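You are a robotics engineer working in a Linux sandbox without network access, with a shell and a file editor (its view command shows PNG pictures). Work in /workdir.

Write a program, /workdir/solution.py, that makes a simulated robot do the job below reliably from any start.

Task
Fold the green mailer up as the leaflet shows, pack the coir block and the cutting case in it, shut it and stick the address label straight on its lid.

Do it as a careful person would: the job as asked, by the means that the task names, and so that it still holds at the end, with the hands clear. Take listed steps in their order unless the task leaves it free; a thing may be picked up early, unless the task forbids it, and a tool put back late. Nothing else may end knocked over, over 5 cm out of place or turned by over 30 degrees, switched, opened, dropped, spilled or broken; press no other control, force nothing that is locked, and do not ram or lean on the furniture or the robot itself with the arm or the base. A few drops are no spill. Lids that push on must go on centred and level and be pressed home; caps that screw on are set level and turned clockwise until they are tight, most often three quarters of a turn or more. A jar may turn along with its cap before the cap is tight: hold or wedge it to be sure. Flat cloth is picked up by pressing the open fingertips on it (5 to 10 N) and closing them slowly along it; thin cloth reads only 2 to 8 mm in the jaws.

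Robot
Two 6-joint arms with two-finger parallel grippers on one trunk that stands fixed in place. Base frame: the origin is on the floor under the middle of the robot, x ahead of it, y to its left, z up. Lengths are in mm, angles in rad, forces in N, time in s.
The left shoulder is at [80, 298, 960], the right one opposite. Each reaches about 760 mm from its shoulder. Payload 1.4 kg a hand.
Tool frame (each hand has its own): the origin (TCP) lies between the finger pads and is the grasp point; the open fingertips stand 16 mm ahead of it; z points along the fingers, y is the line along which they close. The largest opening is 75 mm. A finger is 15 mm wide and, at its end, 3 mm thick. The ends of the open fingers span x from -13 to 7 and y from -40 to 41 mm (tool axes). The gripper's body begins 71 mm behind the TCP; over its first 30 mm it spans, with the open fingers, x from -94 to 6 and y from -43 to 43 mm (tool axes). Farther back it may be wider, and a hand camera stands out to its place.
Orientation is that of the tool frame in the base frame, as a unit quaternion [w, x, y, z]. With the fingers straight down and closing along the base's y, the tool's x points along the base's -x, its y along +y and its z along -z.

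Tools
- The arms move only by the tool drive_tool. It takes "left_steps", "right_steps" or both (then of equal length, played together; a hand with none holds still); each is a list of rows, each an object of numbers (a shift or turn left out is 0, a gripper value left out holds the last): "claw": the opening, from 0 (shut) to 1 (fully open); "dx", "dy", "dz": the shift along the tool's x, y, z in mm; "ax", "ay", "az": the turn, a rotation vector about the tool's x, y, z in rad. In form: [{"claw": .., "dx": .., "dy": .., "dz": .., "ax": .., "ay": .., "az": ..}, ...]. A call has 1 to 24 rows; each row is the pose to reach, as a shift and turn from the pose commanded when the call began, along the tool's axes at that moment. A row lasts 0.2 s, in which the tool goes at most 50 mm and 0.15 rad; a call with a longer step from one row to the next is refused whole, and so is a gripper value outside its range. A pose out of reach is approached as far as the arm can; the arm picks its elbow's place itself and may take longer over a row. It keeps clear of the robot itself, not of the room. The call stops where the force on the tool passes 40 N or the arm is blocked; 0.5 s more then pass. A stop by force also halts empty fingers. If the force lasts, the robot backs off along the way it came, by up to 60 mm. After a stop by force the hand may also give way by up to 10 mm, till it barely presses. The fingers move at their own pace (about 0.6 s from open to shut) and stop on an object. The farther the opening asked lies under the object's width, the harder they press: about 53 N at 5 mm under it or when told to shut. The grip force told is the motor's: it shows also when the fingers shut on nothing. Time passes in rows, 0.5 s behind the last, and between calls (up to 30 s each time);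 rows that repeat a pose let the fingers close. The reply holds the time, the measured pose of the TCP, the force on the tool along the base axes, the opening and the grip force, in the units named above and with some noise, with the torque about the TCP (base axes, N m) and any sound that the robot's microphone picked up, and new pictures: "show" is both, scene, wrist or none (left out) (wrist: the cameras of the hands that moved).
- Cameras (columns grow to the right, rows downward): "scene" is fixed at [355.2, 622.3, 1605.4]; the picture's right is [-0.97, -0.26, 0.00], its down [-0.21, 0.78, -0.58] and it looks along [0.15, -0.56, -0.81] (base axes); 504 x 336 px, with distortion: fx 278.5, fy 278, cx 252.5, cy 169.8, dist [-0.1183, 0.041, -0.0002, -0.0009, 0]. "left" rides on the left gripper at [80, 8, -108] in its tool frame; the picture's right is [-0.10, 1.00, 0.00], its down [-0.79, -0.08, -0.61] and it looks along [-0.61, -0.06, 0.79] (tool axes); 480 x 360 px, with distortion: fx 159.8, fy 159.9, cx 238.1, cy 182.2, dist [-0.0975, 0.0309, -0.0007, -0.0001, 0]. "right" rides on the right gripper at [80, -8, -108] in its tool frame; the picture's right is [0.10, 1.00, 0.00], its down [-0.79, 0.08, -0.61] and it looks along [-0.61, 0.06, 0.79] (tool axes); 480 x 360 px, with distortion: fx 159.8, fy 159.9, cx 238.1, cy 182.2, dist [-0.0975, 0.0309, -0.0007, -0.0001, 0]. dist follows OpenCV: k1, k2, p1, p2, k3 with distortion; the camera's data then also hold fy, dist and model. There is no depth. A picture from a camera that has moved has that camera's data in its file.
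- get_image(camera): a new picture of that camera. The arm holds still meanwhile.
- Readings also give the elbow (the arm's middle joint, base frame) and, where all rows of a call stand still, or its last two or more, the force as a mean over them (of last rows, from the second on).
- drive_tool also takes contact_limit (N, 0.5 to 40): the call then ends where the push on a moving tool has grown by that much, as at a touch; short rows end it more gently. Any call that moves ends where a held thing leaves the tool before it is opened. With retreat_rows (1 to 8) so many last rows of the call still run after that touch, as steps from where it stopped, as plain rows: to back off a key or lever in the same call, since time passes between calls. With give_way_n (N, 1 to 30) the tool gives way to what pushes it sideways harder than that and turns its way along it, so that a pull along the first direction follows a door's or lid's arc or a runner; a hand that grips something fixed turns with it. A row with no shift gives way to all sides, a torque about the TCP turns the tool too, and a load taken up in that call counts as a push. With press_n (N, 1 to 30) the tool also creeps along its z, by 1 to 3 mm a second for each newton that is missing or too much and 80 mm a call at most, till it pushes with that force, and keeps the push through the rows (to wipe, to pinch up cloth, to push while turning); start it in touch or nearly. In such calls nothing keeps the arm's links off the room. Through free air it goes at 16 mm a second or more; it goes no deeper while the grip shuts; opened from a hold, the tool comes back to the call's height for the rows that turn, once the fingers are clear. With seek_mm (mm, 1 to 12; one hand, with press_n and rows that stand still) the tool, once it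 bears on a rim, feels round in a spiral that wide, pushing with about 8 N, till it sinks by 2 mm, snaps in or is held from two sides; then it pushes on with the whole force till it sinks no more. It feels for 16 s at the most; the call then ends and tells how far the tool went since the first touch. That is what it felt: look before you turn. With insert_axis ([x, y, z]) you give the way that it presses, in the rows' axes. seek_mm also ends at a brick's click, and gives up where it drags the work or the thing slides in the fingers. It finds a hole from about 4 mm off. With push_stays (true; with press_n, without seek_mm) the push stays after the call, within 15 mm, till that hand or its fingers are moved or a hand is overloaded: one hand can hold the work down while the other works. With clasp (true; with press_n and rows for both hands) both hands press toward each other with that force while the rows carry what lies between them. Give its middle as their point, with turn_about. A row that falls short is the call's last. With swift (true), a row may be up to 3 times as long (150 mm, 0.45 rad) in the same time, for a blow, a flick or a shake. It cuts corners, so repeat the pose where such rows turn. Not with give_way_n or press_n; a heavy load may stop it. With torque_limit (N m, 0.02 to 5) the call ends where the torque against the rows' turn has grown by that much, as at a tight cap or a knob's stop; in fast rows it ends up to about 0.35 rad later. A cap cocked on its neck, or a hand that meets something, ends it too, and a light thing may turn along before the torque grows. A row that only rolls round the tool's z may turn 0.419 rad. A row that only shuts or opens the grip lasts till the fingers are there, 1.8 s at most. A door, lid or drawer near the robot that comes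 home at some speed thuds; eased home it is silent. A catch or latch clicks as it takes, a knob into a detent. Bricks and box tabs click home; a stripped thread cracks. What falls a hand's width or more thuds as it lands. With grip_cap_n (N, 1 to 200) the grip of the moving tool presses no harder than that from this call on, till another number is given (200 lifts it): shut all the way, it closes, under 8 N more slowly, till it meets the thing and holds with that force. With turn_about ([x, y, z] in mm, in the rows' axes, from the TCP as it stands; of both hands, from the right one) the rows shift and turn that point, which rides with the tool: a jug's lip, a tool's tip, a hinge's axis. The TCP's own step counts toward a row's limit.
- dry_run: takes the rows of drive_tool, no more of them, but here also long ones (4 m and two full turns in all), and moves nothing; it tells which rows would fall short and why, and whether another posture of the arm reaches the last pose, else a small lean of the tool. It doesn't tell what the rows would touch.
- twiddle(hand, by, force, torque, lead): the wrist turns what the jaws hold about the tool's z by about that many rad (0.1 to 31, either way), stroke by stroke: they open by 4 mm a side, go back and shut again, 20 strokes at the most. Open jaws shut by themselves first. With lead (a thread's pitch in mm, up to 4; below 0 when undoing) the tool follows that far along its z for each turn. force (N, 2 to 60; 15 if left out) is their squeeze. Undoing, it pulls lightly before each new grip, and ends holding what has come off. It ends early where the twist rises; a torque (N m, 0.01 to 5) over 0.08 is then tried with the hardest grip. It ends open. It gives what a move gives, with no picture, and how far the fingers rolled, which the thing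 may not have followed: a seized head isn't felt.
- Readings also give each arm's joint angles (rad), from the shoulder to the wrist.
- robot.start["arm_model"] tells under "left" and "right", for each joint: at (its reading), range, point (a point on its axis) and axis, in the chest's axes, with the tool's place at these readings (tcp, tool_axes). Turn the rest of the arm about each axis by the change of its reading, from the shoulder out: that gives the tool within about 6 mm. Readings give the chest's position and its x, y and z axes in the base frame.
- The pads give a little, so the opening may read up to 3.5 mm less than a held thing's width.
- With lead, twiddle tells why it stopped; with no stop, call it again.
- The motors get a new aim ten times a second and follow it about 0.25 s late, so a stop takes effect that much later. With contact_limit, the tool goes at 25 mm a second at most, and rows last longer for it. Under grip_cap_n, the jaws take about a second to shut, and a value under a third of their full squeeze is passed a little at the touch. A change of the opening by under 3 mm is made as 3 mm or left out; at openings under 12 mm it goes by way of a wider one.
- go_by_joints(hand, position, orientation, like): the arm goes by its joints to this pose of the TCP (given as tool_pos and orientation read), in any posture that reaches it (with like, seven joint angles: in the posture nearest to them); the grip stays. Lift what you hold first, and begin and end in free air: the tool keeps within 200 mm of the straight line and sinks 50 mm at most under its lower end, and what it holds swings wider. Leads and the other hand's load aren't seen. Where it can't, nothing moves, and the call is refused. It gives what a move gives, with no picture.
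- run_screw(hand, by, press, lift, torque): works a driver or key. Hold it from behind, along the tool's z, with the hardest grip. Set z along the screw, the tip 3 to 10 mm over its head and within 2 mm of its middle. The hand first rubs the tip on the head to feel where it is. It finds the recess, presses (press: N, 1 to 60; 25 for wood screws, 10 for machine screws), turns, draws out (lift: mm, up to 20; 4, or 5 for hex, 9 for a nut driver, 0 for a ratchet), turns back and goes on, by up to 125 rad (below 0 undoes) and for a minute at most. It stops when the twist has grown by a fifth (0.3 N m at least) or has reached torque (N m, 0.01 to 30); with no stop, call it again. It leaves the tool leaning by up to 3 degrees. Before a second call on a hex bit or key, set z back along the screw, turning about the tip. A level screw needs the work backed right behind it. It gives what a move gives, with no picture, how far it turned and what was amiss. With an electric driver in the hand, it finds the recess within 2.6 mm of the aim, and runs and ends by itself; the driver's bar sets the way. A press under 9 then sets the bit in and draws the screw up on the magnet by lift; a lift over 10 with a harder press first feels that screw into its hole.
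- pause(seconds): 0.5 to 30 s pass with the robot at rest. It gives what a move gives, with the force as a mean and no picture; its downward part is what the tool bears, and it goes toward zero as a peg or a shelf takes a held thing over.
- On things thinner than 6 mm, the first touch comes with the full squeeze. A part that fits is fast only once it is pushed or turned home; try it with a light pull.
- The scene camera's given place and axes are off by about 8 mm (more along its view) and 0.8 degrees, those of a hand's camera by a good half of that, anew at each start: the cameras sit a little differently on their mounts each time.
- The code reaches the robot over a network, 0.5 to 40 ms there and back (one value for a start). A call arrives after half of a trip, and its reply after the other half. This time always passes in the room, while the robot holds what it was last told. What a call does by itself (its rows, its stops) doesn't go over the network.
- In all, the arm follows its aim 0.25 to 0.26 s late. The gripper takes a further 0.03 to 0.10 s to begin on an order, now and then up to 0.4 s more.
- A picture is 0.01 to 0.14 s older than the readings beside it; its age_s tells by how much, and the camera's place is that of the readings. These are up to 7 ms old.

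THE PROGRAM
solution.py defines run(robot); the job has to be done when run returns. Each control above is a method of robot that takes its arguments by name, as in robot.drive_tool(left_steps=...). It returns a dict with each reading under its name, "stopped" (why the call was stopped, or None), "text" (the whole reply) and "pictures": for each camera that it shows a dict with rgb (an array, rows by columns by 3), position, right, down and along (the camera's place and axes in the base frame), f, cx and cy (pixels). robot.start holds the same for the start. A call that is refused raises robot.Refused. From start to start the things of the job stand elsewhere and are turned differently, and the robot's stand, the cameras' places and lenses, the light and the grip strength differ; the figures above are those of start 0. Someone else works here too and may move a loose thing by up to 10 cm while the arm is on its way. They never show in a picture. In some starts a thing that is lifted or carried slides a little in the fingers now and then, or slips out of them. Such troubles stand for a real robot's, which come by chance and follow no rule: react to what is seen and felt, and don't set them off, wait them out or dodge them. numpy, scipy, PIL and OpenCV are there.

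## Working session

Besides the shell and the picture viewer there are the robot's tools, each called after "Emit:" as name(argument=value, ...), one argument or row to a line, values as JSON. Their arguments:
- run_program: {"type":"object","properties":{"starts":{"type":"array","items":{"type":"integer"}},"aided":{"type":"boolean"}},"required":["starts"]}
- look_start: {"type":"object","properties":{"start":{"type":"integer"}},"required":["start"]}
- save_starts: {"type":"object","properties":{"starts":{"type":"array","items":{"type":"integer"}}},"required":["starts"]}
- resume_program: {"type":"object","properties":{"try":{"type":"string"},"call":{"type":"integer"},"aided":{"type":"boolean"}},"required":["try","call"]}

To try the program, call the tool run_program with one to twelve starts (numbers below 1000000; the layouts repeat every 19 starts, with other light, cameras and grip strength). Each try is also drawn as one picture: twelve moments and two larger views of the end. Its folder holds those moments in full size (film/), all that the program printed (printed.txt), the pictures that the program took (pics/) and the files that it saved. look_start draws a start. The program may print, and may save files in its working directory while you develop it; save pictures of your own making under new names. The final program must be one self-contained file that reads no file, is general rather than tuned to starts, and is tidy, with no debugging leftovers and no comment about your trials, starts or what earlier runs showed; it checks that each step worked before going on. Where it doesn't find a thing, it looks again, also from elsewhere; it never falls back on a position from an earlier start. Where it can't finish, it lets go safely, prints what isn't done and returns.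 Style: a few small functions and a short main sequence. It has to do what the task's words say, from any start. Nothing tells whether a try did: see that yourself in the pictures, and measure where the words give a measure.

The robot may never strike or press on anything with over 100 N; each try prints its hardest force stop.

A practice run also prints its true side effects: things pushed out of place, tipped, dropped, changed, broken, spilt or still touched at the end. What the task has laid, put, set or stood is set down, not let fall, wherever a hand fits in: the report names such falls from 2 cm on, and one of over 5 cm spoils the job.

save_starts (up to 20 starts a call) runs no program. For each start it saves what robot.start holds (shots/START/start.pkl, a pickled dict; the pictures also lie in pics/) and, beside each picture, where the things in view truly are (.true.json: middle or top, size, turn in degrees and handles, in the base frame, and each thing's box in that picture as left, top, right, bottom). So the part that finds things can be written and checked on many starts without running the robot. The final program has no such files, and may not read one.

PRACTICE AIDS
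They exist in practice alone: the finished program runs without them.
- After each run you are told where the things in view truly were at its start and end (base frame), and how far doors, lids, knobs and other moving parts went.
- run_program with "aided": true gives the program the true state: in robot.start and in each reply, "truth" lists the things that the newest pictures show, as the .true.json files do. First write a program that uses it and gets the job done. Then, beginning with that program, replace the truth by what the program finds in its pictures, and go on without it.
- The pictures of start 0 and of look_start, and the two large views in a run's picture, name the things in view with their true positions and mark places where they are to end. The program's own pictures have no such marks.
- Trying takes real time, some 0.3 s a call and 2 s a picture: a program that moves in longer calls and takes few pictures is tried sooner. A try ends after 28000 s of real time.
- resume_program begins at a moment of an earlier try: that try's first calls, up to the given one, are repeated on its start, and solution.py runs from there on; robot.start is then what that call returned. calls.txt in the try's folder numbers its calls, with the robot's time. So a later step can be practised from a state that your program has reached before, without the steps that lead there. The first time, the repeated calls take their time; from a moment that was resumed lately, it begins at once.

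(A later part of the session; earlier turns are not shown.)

```bash
cd /workdir; cat src/4_rig.py src/5_calibrate.py
```

```text
# ---------------------------------------------------------------- moving

class Rig:
    """The robot, and what is known of the things on the table."""

    def __init__(self, robot):
        self.robot = robot
        self.arms = self.left, self.right = Arm('left', robot.start), Arm('right', robot.start)
        self.angles = {}                                     # of the mailer's hinges
        self.things = {}                                     # poses of block, case and label
        self.feeder = np.mgrid[200:700:25, -600:-90:25, TABLE + 80:TABLE + 81].reshape(3, -1).T
        self.edge = None                                     # x of the table's front edge
        self.heard, self.tries = '', 0
        self.random = np.random.default_rng(0)

    def other(self, arm):
        return self.right if arm is self.left else self.left

    def call(self, control, **arguments):
        try:
            reply = getattr(self.robot, control)(**arguments)
        except self.robot.Refused as refusal:
            raise Trouble(str(refusal))
        if 'left_tool_pos' in reply:
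            for arm in self.arms:
                arm.read(reply)
        self.heard += reply['text']
        return reply

    def pause(self, seconds):
        self.call('pause', seconds=seconds)

    def play(self, plans, **options):
        """Run rows of (joint angles, push, twist, gap) for one arm or both."""
        rows = {arm: [arm.command(*row) for row in plan] for arm, plan in plans.items()}
        while all(rows.values()):
            rows, held = subdivided(rows), {arm: (arm.sent, arm.gap) for arm in self.arms}
            steps = {arm.name + '_steps': arm.steps(plan[:24]) for arm, plan in rows.items()}
            reply, done = self.call('drive_tool', **steps, **options), 24
            if reply['stopped'] or 'out of reach' in reply['text']:
                for arm in self.arms:                        # the robot now aims at where the hands are
                    arm.sent, arm.adrift = arm.q, True
                if 'held thing left' not in (reply['stopped'] or ''):
                    for arm in self.arms:
                        arm.wanted, arm.push, arm.twist = arm.q, NIL, NIL
                    raise Trouble(reply['stopped'] or 'a pose was out of reach')
                count = len(next(iter(rows.values())))
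                rows = {arm: rows.get(arm, [held[arm]] * count) for arm in self.arms}
                done = min(int(reply['stopped'].split()[3]), count - 1)
            rows = {arm: plan[done:] for arm, plan in rows.items()}

    def move(self, paths, frame=None, step=25, **options):
        """Lead the fingertips straight from waypoint to waypoint, given in the mailer's frame or another."""
        plans = {arm: [] for arm in paths}
        now = {arm: replace(arm.here(ROOM), gap=arm.gap, push=arm.push, twist=arm.twist) for arm in paths}
        for i in range(max(map(len, paths.values()))):
            then = {arm: in_room(path[min(i, len(path) - 1)], frame or arm.frame, now[arm]) for arm, path in paths.items()}
            count = max(rows_between(now[arm], then[arm], step) for arm in paths)
            for arm in paths:
                for t in np.arange(1, count + 1) / count:
                    way = blend(now[arm], then[arm], t)
                    plans[arm].append((arm.solve(ROOM(way.p), way.R), way.push, way.twist, way.gap))
            now = then
        self.play(plans, **options)

    def go(self, arm, *ways, **options):
        self.move({arm: ways}, **options)

    def travel(self, arm, way, frame=None):
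        """Go through free air to a waypoint, round whatever is in the way."""
        way = in_room(way, frame or arm.frame, Way(gap=arm.gap))
        self.travel_to_joints(arm, arm.solve(ROOM(way.p), way.R), way.gap)

    def travel_to_joints(self, arm, goal, gap):
        if arm.adrift:
            tcp = arm.tcp(arm.sent)
            quaternion = np.roll(Rotation.from_matrix(tcp.R).as_quat(), 1)
            self.call('go_by_joints', hand=arm.name, position=tcp.p.tolist(), orientation=quaternion.tolist())
        arm.adrift, arm.friction = False, FRICTION
        corners, plan = find_route(arm, goal, max(gap, arm.gap), self.obstacles(arm), self.random), []
        for a, b in zip(corners, corners[1:]):
            plan += [(q, NIL, NIL, gap) for q in np.linspace(a, b, 2 + int(sweep(b - a) / 36))[1:]]
        self.play({arm: plan})

    def settle(self, arm, tolerance=1.5):
        """Take up what friction has left of the last move."""
        for _ in range(3):
            if norm(arm.pose(arm.wanted).p - arm.pose(arm.at).p) > tolerance:
                error = arm.wanted - arm.at
                arm.friction = arm.friction + (error * arm.drift).clip(0, 0.02)
                arm.drift = np.where(abs(error) > 0.002, np.sign(error), arm.drift)
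                self.go(arm, Way())

    def fixtures(self):
        return np.vstack([self.feeder] + [top_points(name, self.things[name]) for name in CONTENTS if name in self.things])

    def obstacles(self, arm):
        other = self.other(arm)
        shell = unit(np.mgrid[-1:2:.9, -1:2:.9, -1:2:.9].reshape(3, -1).T)
        hand = other.spheres(other.q)[:, None] + RADII[:, None, None] * shell
        return np.vstack([hand.reshape(-1, 3), self.fixtures(), card_points(arm.frame, self.angles)])

    def view(self, arm):
        picture = self.call('get_image', camera=arm.name)['pictures'][arm.name]
        return View(picture, arm.pose(arm.at) @ arm.mount)

    def put_mailer(self, pose):
        for arm in self.arms:
            arm.frame = pose

    def bend(self, angles):
        self.angles = {**self.angles, **angles}

    def look(self, arm, doubts=None):
        """See through a hand's camera where the mailer is and how its hinges stand."""
        view, guess = self.view(arm), levelled(arm.frame)
        loose = {name: 6 if abs(self.angles.get(name, 0)) > 6 else 0.01 if name == 'floor' else 1 for name in PANELS}
        loose.update(doubts or {})
        seen = fit_mailer(view, guess, self.angles, loose)
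        if seen.match < 0.75:
            seen = max(seen, search_mailer(view, guess, self.angles, loose, 112, 35), key=Sighting.worth)
        if seen.match < 0.5 or seen.count < 30:
            raise Trouble('the mailer was not seen')
        arm.frame, self.angles = seen.pose, seen.angles
        if not self.other(arm).holds:
            self.other(arm).frame = levelled(seen.pose)

    def carry(self, arm, goal, push=0):
        """Slide the mailer to a pose with the hand that holds it."""
        start, grip = levelled(arm.frame), arm.here(levelled(arm.frame))
        angle = wrap(goal.yaw - start.yaw)
        frames = [flat(*(start.p + (goal.p - start.p) * t)[:2], start.yaw + angle * t)
                  for t in np.linspace(0, 1, 2 + int(abs(angle) / 8))[1:]]
        self.go(arm, *[Way(ROOM.inverse(frame(grip.p)), frame.R @ grip.R, push=push) for frame in frames], frame=ROOM, step=12)
        self.other(arm).frame, arm.frame = goal, goal @ start.inverse @ arm.frame


def in_room(way, frame, before):
    """The waypoint in the room's frame, with what it leaves out taken from the one before."""
    frame = ROOM.inverse @ frame
    return Way(before.p if way.p is None else frame(way.p), before.R if way.R is None else frame.R @ way.R,
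               before.gap if way.gap is None else way.gap, frame.R @ (way.push + NIL), frame.R @ (way.twist + NIL))


def rows_between(a, b, step):
    needs = (norm(b.p - a.p) / step, norm(turn_of(a.R.T @ b.R)) / 5, norm(b.push - a.push) / 3, abs(b.gap - a.gap) / 20)
    return max(1, int(np.ceil(max(needs) - 0.02)))


def blend(a, b, t):
    p, gap, push, twist = (x + (y - x) * t for x, y in ((a.p, b.p), (a.gap, b.gap), (a.push, b.push), (a.twist, b.twist)))
    return Way(p, a.R @ turn(turn_of(a.R.T @ b.R), t), gap, push, twist)


def sweep(change):
    """About how far the hand goes for a change of the joint angles."""
    return norm(change * vec(520, 560, 450, 300, 300, 300), axis=-1)


def clearance(spheres, tree, floor=TABLE, radii=RADII):
    x, y, z = np.moveaxis(spheres, -1, 0)
    beyond = 700 + 0.3 * (z - TABLE) - x                     # the leaflet stands behind the work
    return np.minimum.reduce([tree.query(spheres, distance_upper_bound=100)[0], z - floor, beyond, 660 - y]) - radii


def find_route(arm, goal, gap, obstacles, random):
    """Corners, in joint space, of a short way that keeps clear of everything."""
    tree, start = cKDTree(obstacles), arm.wanted
    ends = arm.spheres(np.array([start, goal]), gap)[:, None]
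    tight, trunk = clearance(ends, tree), trunk_room(arm.side, np.array([start, goal])).min()

    def free(a, b):
        q = np.linspace(a, b, 2 + int(sweep(b - a) / 15))
        spheres = arm.spheres(q, gap)
        need = np.minimum(margin, (tight - 3 + margin / 200 * norm(spheres - ends, axis=-1)).min(0))
        return (clearance(spheres, tree) > need).all() and trunk_room(arm.side, q).min() > min(20, trunk - 2)

    def near(q, other):
        pose, ways = arm.pose(q), [q]
        for size in np.linspace(0.15, 1, 40):
            p = pose.p + size * (random.normal(0, 60, 3) + random.uniform(0, 160) * Z - random.uniform(0, 120) * pose.R[:, 2])
            ways.append(arm.joints(p, pose.R) + (other - q) * random.uniform(0, 0.5) * size)
        return [way for way in ways if way is q or slack(way) > 2 and free(q, way)]

    for margin in (30, 20, 10, 4):
        if free(start, goal):
            return [start, goal]
        lasts = near(goal, start)
        routes = [[start, a, b, goal] for a in near(start, goal) for b in lasts]
        for route in sorted(routes, key=lambda route: sweep(np.diff(route, axis=0)).sum())[:400]:
            if free(*route[1:3]):
                return route
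    raise Trouble(f'no free way for the {arm.name} arm')


def comfort(rig, arm, way, places, turns):
    """For the mailer at each of some poses, how well the arm can take a waypoint: about the degrees it has to spare."""
    q = arm.joints(places + turns @ np.asarray(way.p, float), turns @ way.R)
    room = clearance(arm.spheres(q, 40), cKDTree(rig.fixtures()), -np.inf)[:, RADII > 25].min(1)
    return np.minimum.reduce([slack(q), trunk_room(arm.side, q) / 3 - 2, room / 2 + 4])


def best_spot(rig, near, work, spread=(60, 90, 20)):
    """The pose near a given one at which the mailer is on the table and the arms best reach their waypoints."""
    dx, dy, dyaw = spread
    grid = np.mgrid[-dx:dx + 1:12, -dy:dy + 1:15, -dyaw:dyaw + 1:4].reshape(3, -1).T
    places, turns = near.p + grid * vec(1, 1, 0), spin(2, np.radians(near.yaw + grid[:, 2]))
    card = places[:, None] + card_points(Pose(NIL, np.eye(3)), rig.angles)[::3] @ turns.transpose(0, 2, 1)
    scores = [comfort(rig, arm, way, places, turns) for arm, ways in work.items() for way in ways]
    scores.append(clearance(card, cKDTree(rig.fixtures()), -np.inf, 0).min(1) / 2)
    scores.append(places[:, 0] - rig.edge - 60)
    best = (np.minimum(np.min(scores, 0), 12) - norm(grid * vec(1, 1, 4), axis=1) / 50).argmax()
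    return Pose(places[best], turns[best])


def easiest(rig, arm, ways, frame):
    return max(ways, key=lambda way: comfort(rig, arm, way, frame.p[None], frame.R[None])[0])


# ---------------------------------------------------------------- calibration

def rest(rig, arm):
    """Take a hand up and out to its own side."""
    rig.travel(arm, Way((330, 400 * arm.side, 230), aim(-10, 0, -25 * arm.side), gap=0), ROOM)


def viewpoints(rig, arm, count=9):
    """Widely different postures from which the hand's camera sees the blank."""
    sight = unit(rig.random.normal(0, 0.6, (3000, 3)) * vec(1, 1, 0) - Z)
    cameras = tool(sight, rig.random.normal(size=sight.shape)) @ turn(X, -12)
    eyes = arm.frame(30 * X) - sight * rig.random.uniform(230, 340, (len(sight), 1))
    q = arm.joints(eyes + cameras @ arm.mount.inverse.p, cameras @ arm.mount.inverse.R)
    q = q[arm.reaches(q, 10)]
    q = q[clearance(arm.spheres(q), cKDTree(rig.obstacles(arm))).min(1) > 55]
    chosen = [arm.wanted]
    while len(chosen) <= count:
        chosen.append(q[norm(q[:, None] - chosen, axis=2).min(1).argmax()])
    for i in range(1, count):
        chosen[i:] = sorted(chosen[i:], key=lambda q: sweep(q - chosen[i - 1]))
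    return chosen[1:]


def survey(rig, arm):
    """Joint readings, each with a picture whose camera's pose is found relative to the blank."""
    shots = []
    for q in viewpoints(rig, arm):
        rig.travel_to_joints(arm, q, 0)
        view = rig.view(arm)
        seen = search_mailer(view, arm.frame, {}, {}, 64, 15)
        if seen.match > 0.7 and seen.count > 100:
            view.pose = seen.pose.inverse @ view.pose
            shots.append((arm.at, view))
    rest(rig, arm)
    return shots


def solve_calibration(rig, shots):
    """Fit each arm's joint offsets and camera mount, and the blank's pose; return the typical misfit."""
    mounts, guess = [arm.mount for arm in rig.arms], rig.left.frame
    doubt = np.r_[[0.02] * 3, [0.06] * 3, 5, 5, 7, [0.4] * 3, 4, 4, 6]

    def misfits(x):
        rig.put_mailer(flat(*x[30:]))
        errors = []
        for arm, mount, own, taken in zip(rig.arms, mounts, x[:30].reshape(2, 15) * doubt, shots):
            arm.offset, arm.mount = own[:6], mount @ Pose(own[6:9], turn(own[9:12]))
            middle = vec(450, 150 * arm.side, 800)           # amid the work, the fingertips are read nearly right
            arm.shift = own[12:] + middle - forward(arm.side, backward(arm.side, middle, aim()) + arm.offset)[0]
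            for q, view in taken:
                error = arm.frame.inverse @ arm.pose(q) @ arm.mount @ view.pose.inverse
                errors += [error.p, turn_of(error.R) / 0.25]
        return np.concatenate(errors + [x[:30]])

    fit = least_squares(misfits, np.r_[np.zeros(30), guess.p[:2], guess.yaw], loss='soft_l1', f_scale=1.5, max_nfev=30)
    return np.percentile(abs(misfits(fit.x)[:-30]), 90)


def calibrate(rig):
    """Find the blank, then learn from many views of it where the hands truly are."""
    pictures = rig.robot.start['pictures'].values()
    sightings = [search_mailer(View(picture, camera_pose(picture)), flat(440, 60), {}, {}, 200, 180) for picture in pictures]
    rig.put_mailer(levelled(max(sightings, key=Sighting.worth).pose))
    for arm in rig.arms:
        rest(rig, arm)
    shots = [survey(rig, arm) for arm in rig.arms]
    solve_calibration(rig, shots)
    views = [view for taken in shots for _, view in taken]
    for view in views:
        view.pose = rig.left.frame @ view.pose
    rig.edge = table_edge(views, 100)
```

```bash
cd /workdir; cat src/6_things.py src/7_walls.py src/9_main.py
```

```text
# ---------------------------------------------------------------- picking and placing

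def find_thing(rig, name):
    """Look for a thing from above its side of the table, from one place after another."""
    arm, height = (rig.right, 75) if name == 'label' else (rig.left, 0)
    spots = [(430, 370), (540, 290), (380, 450), (500, 160)]
    for i in np.roll(range(len(spots)), -rig.tries):
        x, y = spots[i]
        rig.travel(arm, Way((x, y * arm.side, 230 + height / 2), aim((400 - x) / 6), gap=0), ROOM)
        pose, score = search_thing(rig.view(arm), name, flat(460, 330 * arm.side, 0, height), 232)
        if score > 0.45:
            rig.things[name] = pose
            return pose
    raise Trouble(f'the {name} was not found')


def grip_for(rig, pose):
    """How the left hand best takes a thing across its width, in the thing's frame."""
    outward = pose.p - shoulder(1)
    lean = pose.R.T @ turn(np.cross(Z, unit(outward * vec(1, 1, 0))), -np.clip((norm(outward[:2]) - 450) / 5, 0, 35)) @ pose.R
    return easiest(rig, rig.left, [Way(4 * Z, lean @ aim(0, 0, roll)) for roll in (0, 180)], pose)


def hover(rig, name):
    """Bring the open left hand right over a thing; return the thing's pose and the grip for it."""
    for _ in range(4):
        guess = rig.things.get(name) or find_thing(rig, name)
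        grip = grip_for(rig, guess)
        rig.travel(rig.left, Way(70 * Z, grip.R, gap=75), guess)
        pose, score = search_thing(rig.view(rig.left), name, guess, 64)
        rig.things[name] = pose if score > 0.55 else find_thing(rig, name)
        if score > 0.55 and norm(pose.p - guess.p) < 15 and abs(wrap(pose.yaw - guess.yaw, 180)) < 15:
            pose = flat(*pose.p[:2], guess.yaw + wrap(pose.yaw - guess.yaw, 180))
            return pose, grip
    raise Trouble(f'the {name} could not be made out')


def check_held(rig, name):
    if abs(rig.left.width - 2 * SIZES[name][1]) > 6:
        raise Trouble(f'the {name} is not in the hand')


def pick(rig, name):
    arm = rig.left
    pose, grip = hover(rig, name)
    del rig.things[name]
    rig.go(arm, Way(32 * Z, grip.R), frame=pose)
    rig.settle(arm)
    rig.go(arm, grip, frame=pose, contact_limit=14)
    rig.go(arm, Way(gap=0), Way(), Way(), Way(), Way(), grip_cap_n=12)
    check_held(rig, name)
    return pose, grip


def set_down(rig, name, pose, grip):
    arm = rig.left
    rig.go(arm, Way(grip.p + 10 * Z, grip.R), grip, Way(push=-2 * Z), frame=pose, step=12)
    check_held(rig, name)
    rig.go(arm, Way(gap=arm.width + 6), Way(), grip_cap_n=200)


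def nearness(name, pose, other, other_pose):
    return cKDTree(top_points(other, other_pose)).query(top_points(name, pose))[0].min()


def park(rig, name, spot):
    """Carry a thing to a spot, as low as the other one allows."""
    pose, grip = pick(rig, name)
    spot = max((spot, spot @ Pose(NIL, turn(Z, 180))), key=lambda spot: slack(rig.left.joints(spot(grip.p), spot.R @ grip.R)))
    line = np.linspace(pose.p, spot.p, 12)
    lift = 26 if cKDTree(rig.fixtures()).query(line)[0].min() < 75 else 10
    rig.go(rig.left, Way(grip.p + lift * Z), frame=pose)
    rig.settle(rig.left, 4)
    outward = (pose.p + spot.p) / 2
    via = turn(Z, -bearing(outward - shoulder(1)))
    angles = [bearing((via @ frame.R @ grip.R)[:, 0] * -1) for frame in (pose, spot)]
    ways = [Way(ROOM.inverse(p) + grip.p + lift * Z, turn(Z, angle) @ pose.R @ grip.R)
            for p, angle in zip(line, np.linspace(0, angles[1] - angles[0], 12))]
    rig.go(rig.left, *ways, frame=ROOM)
    set_down(rig, name, spot, grip)
    rig.things[name] = spot
    rig.go(rig.left, Way(grip.p + 25 * Z), Way(70 * Z), frame=spot)


def clear_table(rig):
    """Find the feeder, and put block and case aside, out of the blank's way."""
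    rig.feeder = feeder_points(find_thing(rig, 'label'))
    rest(rig, rig.right)
    spots = [flat(max(rig.edge + 45, 370) + dx, 505, 90) for dx in (0, 95)]
    for name in CONTENTS:
        find_thing(rig, name)
    for _ in CONTENTS:
        moves = [(name, spot, other) for name, other in (CONTENTS, CONTENTS[::-1]) for spot in spots
                 if min(norm(rig.things[name].p - spot.p) for spot in spots) > 12]
        if moves:
            name, spot, _ = max(moves, key=lambda move: min(nearness(*move, rig.things[move[2]]), 35)
                                - norm(rig.things[move[0]].p - move[1].p) / 100)
            park(rig, name, spot)


# ---------------------------------------------------------------- front and back wall

def swing(out, angle):
    """For a panel that points to `out` when flat: the direction along it and its inner normal at an angle."""
    return out * cos(angle) + Z * sin(angle), Z * cos(angle) - out * sin(angle)


def press(rig, arm, point, R, side=NIL):
    """Hold the card down with the shut fingertips."""
    rig.travel(arm, Way(vec(*point, 50), R, gap=0))
    rig.go(arm, Way(vec(*point, 3)), Way(push=-14 * Z), Way(push=side - 14 * Z))
    arm.holds = 'down'


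def lift_off(rig, arm, height=40):
    rig.go(arm, Way(), Way(arm.here().p + height * Z))
    arm.holds = None


def pinch(rig, arm, part):
    rig.go(arm, Way(gap=0), Way(), grip_cap_n=200)
    if arm.width < 0.9:
        raise Trouble(f'the {part} is not in the {arm.name} hand')
    arm.holds = part


def let_go(rig, arm, gap=40, distance=70):
    rig.go(arm, Way(gap=gap), Way(), behind(arm.here(), distance))
    arm.holds = None


def stroke(rig, goal):
    """Press two fingertips on the flat blank and slide it towards a pose."""
    start = levelled(rig.left.frame)
    centre, angle = start(32 * X), np.clip(1.2 * wrap(goal.yaw - start.yaw), -55, 55)
    shift, paths = 1.15 * (goal(32 * X) - centre), {}
    for arm in rig.arms:
        points = [ROOM.inverse(centre + shift * t + turn(Z, angle * (t - 0.5)) @ Y * 80 * arm.side + 3 * Z)
                  for t in np.linspace(0, 1, 7)]
        outward = ROOM(points[3]) - shoulder(arm.side)
        R = turn(X, -8 * arm.side) @ turn(Z, bearing(outward)) @ aim(-np.clip((norm(outward[:2]) - 330) * 0.17, 0, 60))
        rig.travel(arm, Way(points[0] + 60 * Z, R, gap=0), ROOM)
        pushes = [2.6 * unit(b - a) - 8 * Z for a, b in zip(points, points[1:])]
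        paths[arm] = [Way(points[0]), Way(push=-8 * Z), Way(push=pushes[0]),
                      *[Way(p, push=push) for p, push in zip(points[1:], pushes)],
                      Way(push=-8 * Z), Way(), Way(points[-1] + 90 * Z)]
    rig.look(rig.left)
    if norm(rig.left.frame.p - start.p) < 20:
        rig.move({arm: path[:2] for arm, path in paths.items()}, ROOM)
        rig.move({arm: path[2:-3] for arm, path in paths.items()}, ROOM, 12)
        rig.move({arm: path[-3:] for arm, path in paths.items()}, ROOM)
        yaw = start.yaw + 0.75 * angle
        rig.put_mailer(flat(*(centre + 0.8 * shift - turn(Z, yaw) @ X * 32)[:2], yaw))
        rig.look(rig.left)


def slide_blank(rig, goal):
    """Turn the blank where there is room for that, then bring it to its goal."""
    middle = vec(max(rig.edge + 105, 400), np.clip(rig.feeder[:, 1].max() + 260, 70, 170), TABLE)
    for _ in range(16):
        now = rig.left.frame
        angle, miss = wrap(goal.yaw - now.yaw), goal.p - now.p
        if abs(angle) < 5 and abs(miss[0]) < 7 and abs(miss[1]) < 15:
            return
        yaw = now.yaw if norm(now(32 * X) - middle) > 60 else goal.yaw
        stroke(rig, flat(*(middle - turn(Z, yaw) @ X * 32)[:2], yaw) if abs(angle) > 30 else goal)
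    raise Trouble('the blank would not slide')


def on_front(angle, v, r=30, floor=0, skew=0, **more):
    """Jaws round the front wall, which stands at an angle to the table."""
    along = swing(-X, angle)[0]
    return Way(vec(51.5, v, 1.5) + 103 * swing(-X, floor)[0] + r * along, tool(-along * cos(skew) - Y * sin(skew), Y), **more)


def under_front(u, z):
    """The lower of the open fingers at a place under the front wall."""
    return Way(vec(u, -60, z) + swing(-X, 28)[1] * 37.5, aim(-62, 0, -90), gap=75)


def take_front(rig):
    """Rock the blank over the table's edge and take the front wall as it comes up."""
    left, right = rig.arms
    work = {right: [under_front(-135, 60), under_front(-85, 10), on_front(24, -60, floor=8)]}
    slide_blank(rig, best_spot(rig, flat(rig.edge + 112, 80, 58), work, (0, 90, 16)))
    rig.travel(right, under_front(-135, 60))
    rig.look(right)
    overhang = ROOM.inverse(left.frame.p + left.frame.R[:, 1] * (left.frame.p[0] - rig.edge + 40) / -left.frame.R[0, 1])
    tips = [Way(overhang - 14 * Z, aim(lean, 15, roll)) for lean in (15, 30, 45) for roll in (-60, -30, 0)]
    R = easiest(rig, left, tips, ROOM).R
    rig.travel(left, Way(overhang + 60 * Z, R, gap=0), ROOM)
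    rig.go(left, Way(overhang + 8 * Z), frame=ROOM)
    rig.go(left, Way(overhang - 14 * Z, push=-Z), frame=ROOM, step=4)
    rig.go(right, under_front(-135, 20), under_front(-85, 10), step=12)
    up = left.here().p
    rig.move({left: [Way(up + 14 * Z), Way(up + 74 * Z)], right: [Way(), Way(gap=0)]}, step=10)
    pinch(rig, right, 'front wall')
    rig.go(right, on_front(24, -60, floor=8))
    rig.bend({'floor': 8, 'back': 8, 'front': 16})


def front_work(angle, r=32, **more):
    return on_front(angle, 30 + (r - 32) * 0.36, r, skew=20, **more)


def on_flap(angle, **more):
    """The left jaws round the flap's corner, with back wall and lid standing at an angle."""
    along = swing(X, angle)[0]
    return Way(vec(51.5, 50, 1.5) + 180 * along, tool(-cos(55) * along - sin(55) * Y, Y), **more)


def crease_walls(rig):
    """Crease both walls with the right hand, so that the front wall and the lid stand off the table."""
    left, right = rig.arms
    holder = aim(5, 28, -90)
    rig.travel(left, Way((72, -20, 120), holder))
    rig.look(left, {'floor': 8, 'back': 8, 'front': 10})
    work = {right: [on_front(24, -60), on_front(55, -60, floor=45), on_front(82, -60)],
            left: [Way(vec(72, -20, 3), holder), front_work(60, floor=19), front_work(152)]}
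    rig.carry(right, best_spot(rig, flat(450, 80, 58), work))
    rig.travel(left, Way((72, -20, 120), holder))
    rig.look(left, {'floor': 8, 'back': 8, 'front': 10})
    press(rig, left, (72, -20), holder, -X)
    rig.go(right, *[on_front(floor + 10, -60, floor=floor) for floor in (15, 30, 45)], step=12)
    rig.pause(4)
    rig.go(right, on_front(35, -60, floor=25), step=12)
    lift_off(rig, left, 30)
    rig.go(left, Way((50, 140, 150)))
    rig.go(right, on_front(35, -60, floor=10), on_front(35, -60, push=-2 * Z),
           *[on_front(angle, -60, push=-3.5 * Z) for angle in (50, 65, 82)])
    rig.go(right, on_front(65, -60), on_front(45, -60))
    let_go(rig, right)
    rig.bend({'floor': 19, 'back': 19, 'front': 38})
    rest(rig, right)


def fold_front(rig):
    """Fold the front wall far over, so that it springs back to upright."""
    left = rig.left
    loose = {'floor': 8, 'back': 8, 'front': 15}
    rig.travel(left, front_work(80, 110, floor=19, gap=40))
    rig.look(left, loose)
    floor = rig.angles['floor']
    angle = rig.angles['front'] + floor
    rig.go(left, front_work(angle + 10, 75, floor=floor), front_work(angle, floor=floor))
    pinch(rig, left, 'front wall')
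    rig.go(left, front_work(angle), *[front_work(a, push=-Z * (7 if a > 125 else 3.5)) for a in np.linspace(angle + 10, 152, 7)])
    rig.pause(5)
    rig.go(left, *[front_work(a, push=-Z) for a in (135, 115, 91)])
    work = {left: [on_flap(19), behind(on_flap(29), 70), on_flap(90), on_flap(146)], rig.right: [Way(vec(8, -50, 3), FLOOR_HOLDER)]}
    rig.bend({'front': 85})
    rig.carry(left, best_spot(rig, flat(430, 50, 65), work))
    rig.go(left, Way(gap=50), front_work(100, 110, floor=floor))
    left.holds = None
    rig.look(left, loose)


FLOOR_HOLDER = aim(-14, 10, -90)


def fold_back(rig):
    """Fold the back wall far over by the lid's flap; the left hand keeps the flap."""
    left, right = rig.arms
    rig.travel(left, behind(on_flap(60), 90, gap=40))
    rig.travel(right, Way((8, -50, 100), FLOOR_HOLDER, gap=0))
    rig.look(right)
    press(rig, right, (8, -50), FLOOR_HOLDER, X)
    rig.bend({'floor': 0})
    rig.look(left)
    angle = rig.angles['back']
    rig.travel(left, behind(on_flap(angle + 10), 70))
    rig.go(left, behind(on_flap(angle), 65), on_flap(angle))
    pinch(rig, left, 'flap')
    rig.go(left, *[on_flap(a, push=1.6 * swing(X, a)[1]) for a in np.linspace(angle + 10, 96, 8)])
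    lift_off(rig, right, 20)
    rig.go(right, Way((-10, -60, 80)), Way((-90, -110, 110), aim(-25, 10, -80)))
    rig.bend({'back': 96})
    rest(rig, right)
    rig.go(left, *[on_flap(a, push=-Z * (5 if a > 130 else 3)) for a in (96, 105, 115, 125, 135, 146)])
    rig.pause(6)
    rig.go(left, *[on_flap(a, push=-Z) for a in (135, 120, 105, 89)])
    rig.bend({'back': 89})


STEPS = (calibrate, clear_table, take_front, crease_walls, fold_front, fold_back)


def run(robot):
    rig = Rig(robot)
    for step in STEPS:
        step(rig)
```

```bash
cd /workdir; cat devlib.py sim.py build ll sheet.py
```

```text
# ======== development harness (not part of the final program)
import pickle, sys, time, traceback
np.set_printoptions(precision=1, suppress=True, linewidth=220)
LOG = None; NCALL = [0]; TRUTH = {}; DATA = dict(moves=[], shots=[]); T0 = time.time()
def say(*a): print(*a, file=LOG, flush=True)
def where():
    f = sys._getframe(2); names = []
    while f:
        if f.f_code.co_name not in ('play', 'move', 'go', 'travel_to_joints', '<listcomp>', '_play', 'call', '_call', 'view', 'attempt', '<lambda>'): names.append(f'{f.f_code.co_name}')
        if len(names) == 2: break
        f = f.f_back
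    return '<'.join(names)
SHORT = lambda k: k.replace('green mailer ', '').replace('right ', 'R').replace('left ', 'L').replace(' wall', '').replace('wall ', '').replace('front ear', 'fear').replace('back ear', 'bear').replace('tuck ', '').replace('lid wing', 'wing')
def truth_pose(T):
    loc = {'Louter': (0, 95.7, 1, 0), 'Router': (0, -95.7, -1, 0), 'front': (-51.5, 0, 1, -90), 'back': (51.5, 0, -1, -90)}
    ks = [k for k in loc if k in T]
    if not ks: return None
    yaw = np.degrees(np.angle(sum(np.exp(1j * np.radians(bearing(np.array(T[k]['axis']) * loc[k][2]) + loc[k][3])) for k in ks)))
    c = [np.array(T[k]['pivot']) - turn(Z, yaw) @ vec(*loc[k][:2], 0) for k in ks] + ([np.array(T['green mailer']['centre'])] if 'green mailer' in T else [])
    return flat(*np.mean(c, 0)[:2], yaw)
def truth_text():
    p = truth_pose(TRUTH)
    return ' '.join(f'{k}:{t["now"]:.0f}' for k, t in TRUTH.items() if abs(t.get('now', 0)) > 2.5 and not (abs(t['now'] - 89) < 4 and k[1:] in ('outer', 'inner', 'top', 'fear', 'bear'))) + (f' @{p.p[:2].round().astype(int)} {p.yaw:.1f}' if p else '') + (f' tilt {TRUTH["green mailer"]["tilt"]}' if TRUTH.get('green mailer', {}).get('tilt') else '')
_call0, _play0 = Rig.call, Rig.play
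def _call(rig, control, **kw):
    if control == 'drive_tool' and any(k in where() for k in CFG.get('show', ())) and not where().startswith('travel'): kw['show'] = 'wrist'
    NCALL[0] += 1; r = _call0(rig, control, **kw)
    if r.get('pictures'): TRUTH.clear(); TRUTH.update({SHORT(t['name']): t for t in r.get('truth', [])})
    extra = [l[:170] for l in r['text'].split('\n') if not l.startswith(('left_', 'right_', 'chest', 'time_s', 'pictures', 'truth')) and 'joints allow' not in l and l.strip() not in ('', 'taken')]
    if extra: say(NCALL[0], '!!', *extra)
    if 'show' in kw and TRUTH: say(NCALL[0], '   T', truth_text())
    if control == 'get_image' and kw['camera'] != 'scene':
        a = rig.left if kw['camera'] == 'left' else rig.right; DATA['shots'].append((NCALL[0], a.name, a.q, a.drift, truth_pose(TRUTH), dict(TRUTH), a.pose(a.q) @ a.mount, a.frame, dict(rig.angles)))
    return r
def _play(rig, plans, **kw):
    _play0(rig, plans, **kw)
    for a in plans:
        DATA['moves'].append((NCALL[0], a.name, a.wanted, a.sent, a.q, a.drift, norm(a.push), where()))
        g, m = a.frame.inverse @ a.pose(a.wanted), a.frame.inverse @ a.pose(a.q)
        if not CFG.get('quiet') or not any(k in where() for k in CFG['quiet']):
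            say(NCALL[0], where(), a.name[0], g.p.round().astype(int), 'd', (m.p - g.p).round().astype(int), *(['w', a.width] if abs(a.width - a.gap) > 1.2 else []))
Rig.call, Rig.play = _call, _play
def run(robot):
    global LOG
    LOG = open('log.txt', 'w'); rig = Rig(robot); names = [s.__name__ for s in STEPS]; first = 0
    if CFG.get('resume'):
        f = CFG['resume']; state, NCALL[0] = pickle.load(open(f'/workdir/runs/{f}.pkl', 'rb')); first = names.index(CFG.get('first') or f.split('/')[1].split('-')[0])
        for a, d in zip(rig.arms, state.pop('arms')): a.__dict__.update(unpack(d))
        rig.__dict__.update(unpack(state))
    try:
        for step in STEPS[first:]:
            state = pack_({k: v for k, v in rig.__dict__.items() if k not in ('robot', 'arms', 'left', 'right', 'heard')}); state['arms'] = [pack_(a.__dict__) for a in rig.arms]
            pickle.dump((state, NCALL[0]), open(step.__name__ + '.pkl', 'wb')); say('=====', step.__name__, 'call', NCALL[0], f'{time.time() - T0:.0f}s')
            if step.__name__ == CFG.get('stop'): break
            globals().get('attempt', lambda rig, step: step(rig))(rig, step)
    except Exception as e:
        say(traceback.format_exc()[-900:]); print('FAILED', step.__name__, repr(e)[:200])
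    say('end', NCALL[0], f'{time.time() - T0:.0f}s')
    pickle.dump(pack_(DATA), open('data.pkl', 'wb'))
def pack_(x):
    if isinstance(x, Pose): return ('Pose', x.p, x.R)
    if isinstance(x, dict): return {k: pack_(v) for k, v in x.items()}
    if type(x) in (list, tuple): return type(x)(pack_(v) for v in x)
    return x
def unpack(x):
    if type(x) is tuple and len(x) == 3 and isinstance(x[0], str) and x[0] == 'Pose': return Pose(x[1], x[2])
    if isinstance(x, dict): return {k: unpack(v) for k, v in x.items()}
    if type(x) in (list, tuple): return type(x)(unpack(v) for v in x)
    return x
_solve0 = solve_calibration
def solve_calibration(rig, shots):
    DATA['cal'] = ([[(q, v.pose) for q, v in t] for t in shots], [a.mount for a in rig.arms]); r = _solve0(rig, shots)
    say('cal', [len(s) for s in shots], round(r, 2), rig.left.frame.p, round(rig.left.frame.yaw, 1), truth_text(), *[(a.offset * 1000).round().astype(int) for a in rig.arms], *[a.shift for a in rig.arms]); return r

_look0 = Rig.look
def _look(rig, arm, *a, **k):
    before = arm.frame; _look0(rig, arm, *a, **k); f = arm.frame; t = truth_pose(TRUTH)
    say(NCALL[0], 'LOOK', where(), arm.name[0], f'{SEEN[0].match:.2f}/{SEEN[0].count}', (f.p - vec(0, 0, TABLE)).round().astype(int), f'{f.yaw:.1f}', 'tilt', turn_of(levelled(f).R.T @ f.R)[:2], *([] if t is None else ['err', (f.p - t.p)[:2], round(wrap(f.yaw - t.yaw), 1)]),
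        *[f'{SHORT(k)}:{v:.0f}/{TRUTH.get(SHORT(k), {}).get("now", np.nan):.0f}'.replace('nan', '?') for k, v in rig.angles.items() if abs(v) > 3 or abs(TRUTH.get(SHORT(k), {}).get('now', 0)) > 3])
Rig.look = _look
SEEN = [None]; _fit0, _search0, _thing0, _spot0 = fit_mailer, search_mailer, search_thing, best_spot
def fit_mailer(*a, **k): SEEN[0] = _fit0(*a, **k); return SEEN[0]
def search_mailer(*a, **k):
    old = SEEN[0]; r = _search0(*a, **k); SEEN[0] = r
    if 'look' in where(): say('   searched', round(old.match, 2), old.count, '->', round(r.match, 2), r.count)
    return r
def search_thing(view, name, *a, **k):
    p, s = _thing0(view, name, *a, **k); t = TRUTH.get(name.replace('label', 'address label'))
    say(NCALL[0], 'THING', name, p.p[:2].round(), round(p.yaw), round(s, 2), *(['err', p.p[:2] - t['centre'][:2], round(wrap(p.yaw - t['yaw'], 90), 1)] if t else [])); return p, s
def best_spot(rig, near, *a, **k):
    r = _spot0(rig, near, *a, **k); say('   spot', where(), r.p[:2].round(), round(r.yaw), 'edge', round(rig.edge)); return r
#!/usr/bin/env python3
"""offline rehearsal: sim.py layouts [from-step] [-v]; perfect perception, random joint offsets; reports tight margins"""
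import sys,pickle,json,os; sys.path.insert(0,'/workdir')
import fold
from fold import *
from scipy.spatial import ConvexHull
np.set_printoptions(precision=1,suppress=True,linewidth=200)
EDGE=[338,285,240,295,325,295,325,384,290,270,240,290,334,345,275,225,315,280,245]
def box(x,y,h): return np.array([(a,b,-c) for a in x for b in y for c in h],float)
NAMES='tip+ fin+ tip- fin- plate motor cam stalk wrist fore'.split()
def hand(a,q,w):
    out=[]
    for g in (1,-1):
        f=lambda h,x,t: box((x,5),(g*w/2,g*(w/2+t)),(h,))
        out+=[np.vstack([f(0,-6,2.5),f(22,-24,5.5)]),np.vstack([f(22,-24,5.5),f(45,-48,15),f(65,-72,23),f(77,-95,23)])]
    out+=[box((-98,6),(-43,43),(77,100)),box((-72,-16),(-28,28),(100,225)),box((65,100),(-18,18),(112,152)),box((-16,70),(-5,5),(130,140))]
    p,R,P,A=forward(a.side,q+a.offset); Hs=[p+H@R.T for H in out]
    def ring(c,n):
        e=unit(np.cross(n,(.3,.5,.8))); f=np.cross(n,e); return np.array([c+32*(e*cos(t)+f*sin(t)) for t in range(0,360,45)])
    cube=lambda c,r: c+r*np.array([(x,y,z) for x in(-1,1) for y in(-1,1) for z in(-1,1)])
    Hs+=[np.vstack([ring(P[4]+A[4]*25,A[4]),ring(P[4]-A[4]*98,A[4])]),np.vstack([cube(P[3],28),cube(P[2],28)])]
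    return [H+a.shift for H in Hs]
def dense(H):
    i,j=np.triu_indices(len(H),1); return np.vstack([H[i]+(H[j]-H[i])*t for t in (0,.33,.67,1)])
def dist(P,E): return (P@E[:,:3].T+E[:,3]).max(1).min()
def caller():
    f=sys._getframe(2); n=[]
    while f and len(n)<2:
        if f.f_code.co_name not in('play','move','go','travel_to_joints','<listcomp>'): n.append(f'{f.f_code.co_name}:{f.f_lineno}')
        f=f.f_back
    return '<'.join(n)
V='-v' in sys.argv; args=[a for a in sys.argv[1:] if a!='-v']; ON=[False]; WORST={}
def play(rig,plans,**k):
    N=len(next(iter(plans.values()))); who=caller(); rep={}
    def note(k,v,tag=''): rep[k]=min(rep.get(k,(1e9,'')),(v,tag))
    if ON[0]:
      fix=rig.fixtures(); card=card_points(rig.left.frame,rig.angles); pan=panel_at(FACES)[card[:,2]>742]; card=card[card[:,2]>742]
      for i in list(range(0,N,3))+[N-1]:
        st={a:(plans[a][i][0],plans[a][i][3]) if a in plans else (a.wanted,a.gap) for a in rig.arms}; H={a:hand(a,*st[a]) for a in st}
        for a in plans:
            E=[ConvexHull(h).equations for h in H[a]]; O=np.vstack([dense(h) for h in H[rig.other(a)]]); n=a.name[0]
            note('gap',min(dist(O,e) for e in E)); note(n+'slack',slack(st[a][0]),f'j{np.minimum(st[a][0]-LOWEST,HIGHEST-st[a][0]).argmin()}'); note(n+'trunk',trunk_room(a.side,st[a][0]))
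            note(n+'low',min(h[:,2].min() for h in H[a][4:])-735)
            for nm,e in zip(NAMES,E):
                note(n+'fix',dist(fix,e),nm)
                if len(card) and (not a.holds or nm[:3] not in('tip','fin')) and nm[:3]!='tip': d=(card@e[:,:3].T+e[:,3]).max(1); note(n+'card',d.min()-1.5,nm+'/'+list(PANELS)[pan[d.argmin()]])
      lim=dict(gap=25,slack=3,trunk=15,low=15,fix=12,card=6 if V else -99)
      bad={k:v for k,v in rep.items() if v[0]<lim[k if k=='gap' else k[1:]]}
      if V: print('  ',who,N,*[f'{k}={v[0]:.0f}{v[1]}' for k,v in bad.items()])
      for k,v in bad.items(): WORST.setdefault((who,k),[]).append(f'{LAY}:{v[0]:.0f}{v[1]}')
    for a,p in plans.items():
        for row in p: a.command(*row)
        a.q=a.sent=a.wanted; a.drift=np.zeros(6); a.width=max(a.gap,2)
Rig.play=play; Rig.pause=lambda *a:None; Rig.look=lambda *a,**k:None; Rig.view=lambda *a:None; fold.check_held=lambda *a:None
TH={}
fold.search_thing=lambda v,name,*a:(TH[name],1)
_sd=fold.set_down
def sd(rig,name,pose,grip): _sd(rig,name,pose,grip); TH[name]=pose
fold.set_down=sd
_bs=fold.best_spot; SP=[]
def bs(*a,**k): r=_bs(*a,**k); SP.append(f'{r.p[0]:.0f},{r.p[1]:.0f},{r.yaw:.0f}'); return r
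fold.best_spot=bs
if os.path.exists('/workdir/simhooks.py'): exec(open('/workdir/simhooks.py').read())
class Fake: pass
for LAY in (range(19) if args[0]=='all' else map(int,args[0].split(','))):
    r=Fake(); r.start=pickle.load(open(f'/workdir/shots/{LAY}/start.pkl','rb')); rig=Rig(r); T={}
    for c in('left','right','scene'):
        j=json.load(open(f'/workdir/shots/{LAY}/pics/000_{c}.true.json')); T.update({t['name']:t for t in (j['things'] if isinstance(j,dict) else j)})
    lid=[8,-17,54,4,-71,6,15,10,9,59,-32,-4,-170,151,-55,4,-31,15,-2][LAY]; rig.put_mailer(flat(*T['green mailer']['centre'][:2],lid)); rig.edge=EDGE[LAY]
    for k in CONTENTS: TH[k]=flat(*T[k]['centre'][:2],T[k]['yaw'])
    t=T['address label']; TH['label']=flat(*t['centre'][:2],t['yaw']+90,75); rng=np.random.default_rng(LAY+int(os.environ.get('SEED',0))*100); SP.clear()
    for a in rig.arms:
        a.offset=rng.normal(size=6)*vec(.01,.01,.01,.055,.03,.045)*float(os.environ.get('OFF',1)); m=vec(450,150*a.side,800); a.shift=m-forward(a.side,backward(a.side,m,aim())+a.offset)[0]
    ON[0]=False; [rest(rig,a) for a in rig.arms]
    try:
        for s in STEPS[1:]:
            ON[0]|=len(args)<2 or s.__name__==args[1]; s(rig)
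    except Trouble as e:
        import traceback; print(LAY,'TROUBLE',e,[f'{f.name}:{f.lineno}' for f in traceback.extract_tb(e.__traceback__)[1:4]])
    if V or os.environ.get('SP'): print(LAY,EDGE[LAY],*SP)
if not V:
    for k,v in WORST.items(): print(*k,*v[:9])
#!/bin/bash
# ./build 'dict(...)' -> dev solution.py ; ./build final
cd /workdir; cat src/[0-9]*.py > fold.py; python3 -m py_compile fold.py || exit 1
if [ "$1" = final ]; then cp fold.py solution.py; else (cat fold.py; echo; echo "CFG = ${1:-dict()}"; cat devlib.py) > solution.py; fi
#!/bin/bash
d=$(ls -d /workdir/runs/* | sort -V | tail -1); [ -n "$1" ] && d=$(ls -d /workdir/runs/$1* | tail -1); echo $d; cat $d/log.txt | sed -E 's/  */ /g; s/\[ /[/g; s/ ?[LR]?(outer|inner|wall top|front ear|back ear|front|back):(8[0-9]|9[0-9])//g' | cut -c1-220
#!/usr/bin/env python3
"""sheet.py RUN cam [cols] [scale] [from] [to] [crop x0 y0 x1 y1] -> tmp/c.png"""
import sys,glob,cv2,numpy as np,os
run=sorted(glob.glob(f'/workdir/runs/{sys.argv[1]}*'))[-1] if sys.argv[1]!='last' else max(glob.glob('/workdir/runs/*'),key=lambda p:int(os.path.basename(p).split('_')[0]))
cam=sys.argv[2]; a=sys.argv[3:]
cols=int(a[0]) if a else 4; sc=float(a[1]) if len(a)>1 else 0.7
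lo=int(a[2]) if len(a)>2 else 0; hi=int(a[3]) if len(a)>3 else 9999
fs=[f for f in sorted(glob.glob(run+'/pics/*.png')) if any(c in os.path.basename(f) for c in cam.split(',')) and lo<=int(os.path.basename(f).split('_')[0])<=hi]
ims=[]
for f in fs:
    im=cv2.imread(f)
    if len(a)>4: x0,y0,x1,y1=map(int,a[4:8]); im=im[y0:y1,x0:x1]
    else: im=cv2.copyMakeBorder(im,0,360-im.shape[0],0,504-im.shape[1],0)
    im=cv2.resize(im,None,fx=sc,fy=sc,interpolation=cv2.INTER_AREA if sc<1 else cv2.INTER_CUBIC)
    cv2.putText(im,os.path.basename(f)[:-4],(3,14),0,0.5,(0,255,255),1); ims.append(im)
while len(ims)%cols: ims.append(ims[0]*0)
if not ims: ims=[np.zeros((8,8,3),np.uint8)]*cols
cv2.imwrite('/workdir/tmp/c.png',np.vstack([np.hstack(ims[i:i+cols]) for i in range(0,len(ims),cols)]))
print(run,len(fs))
```

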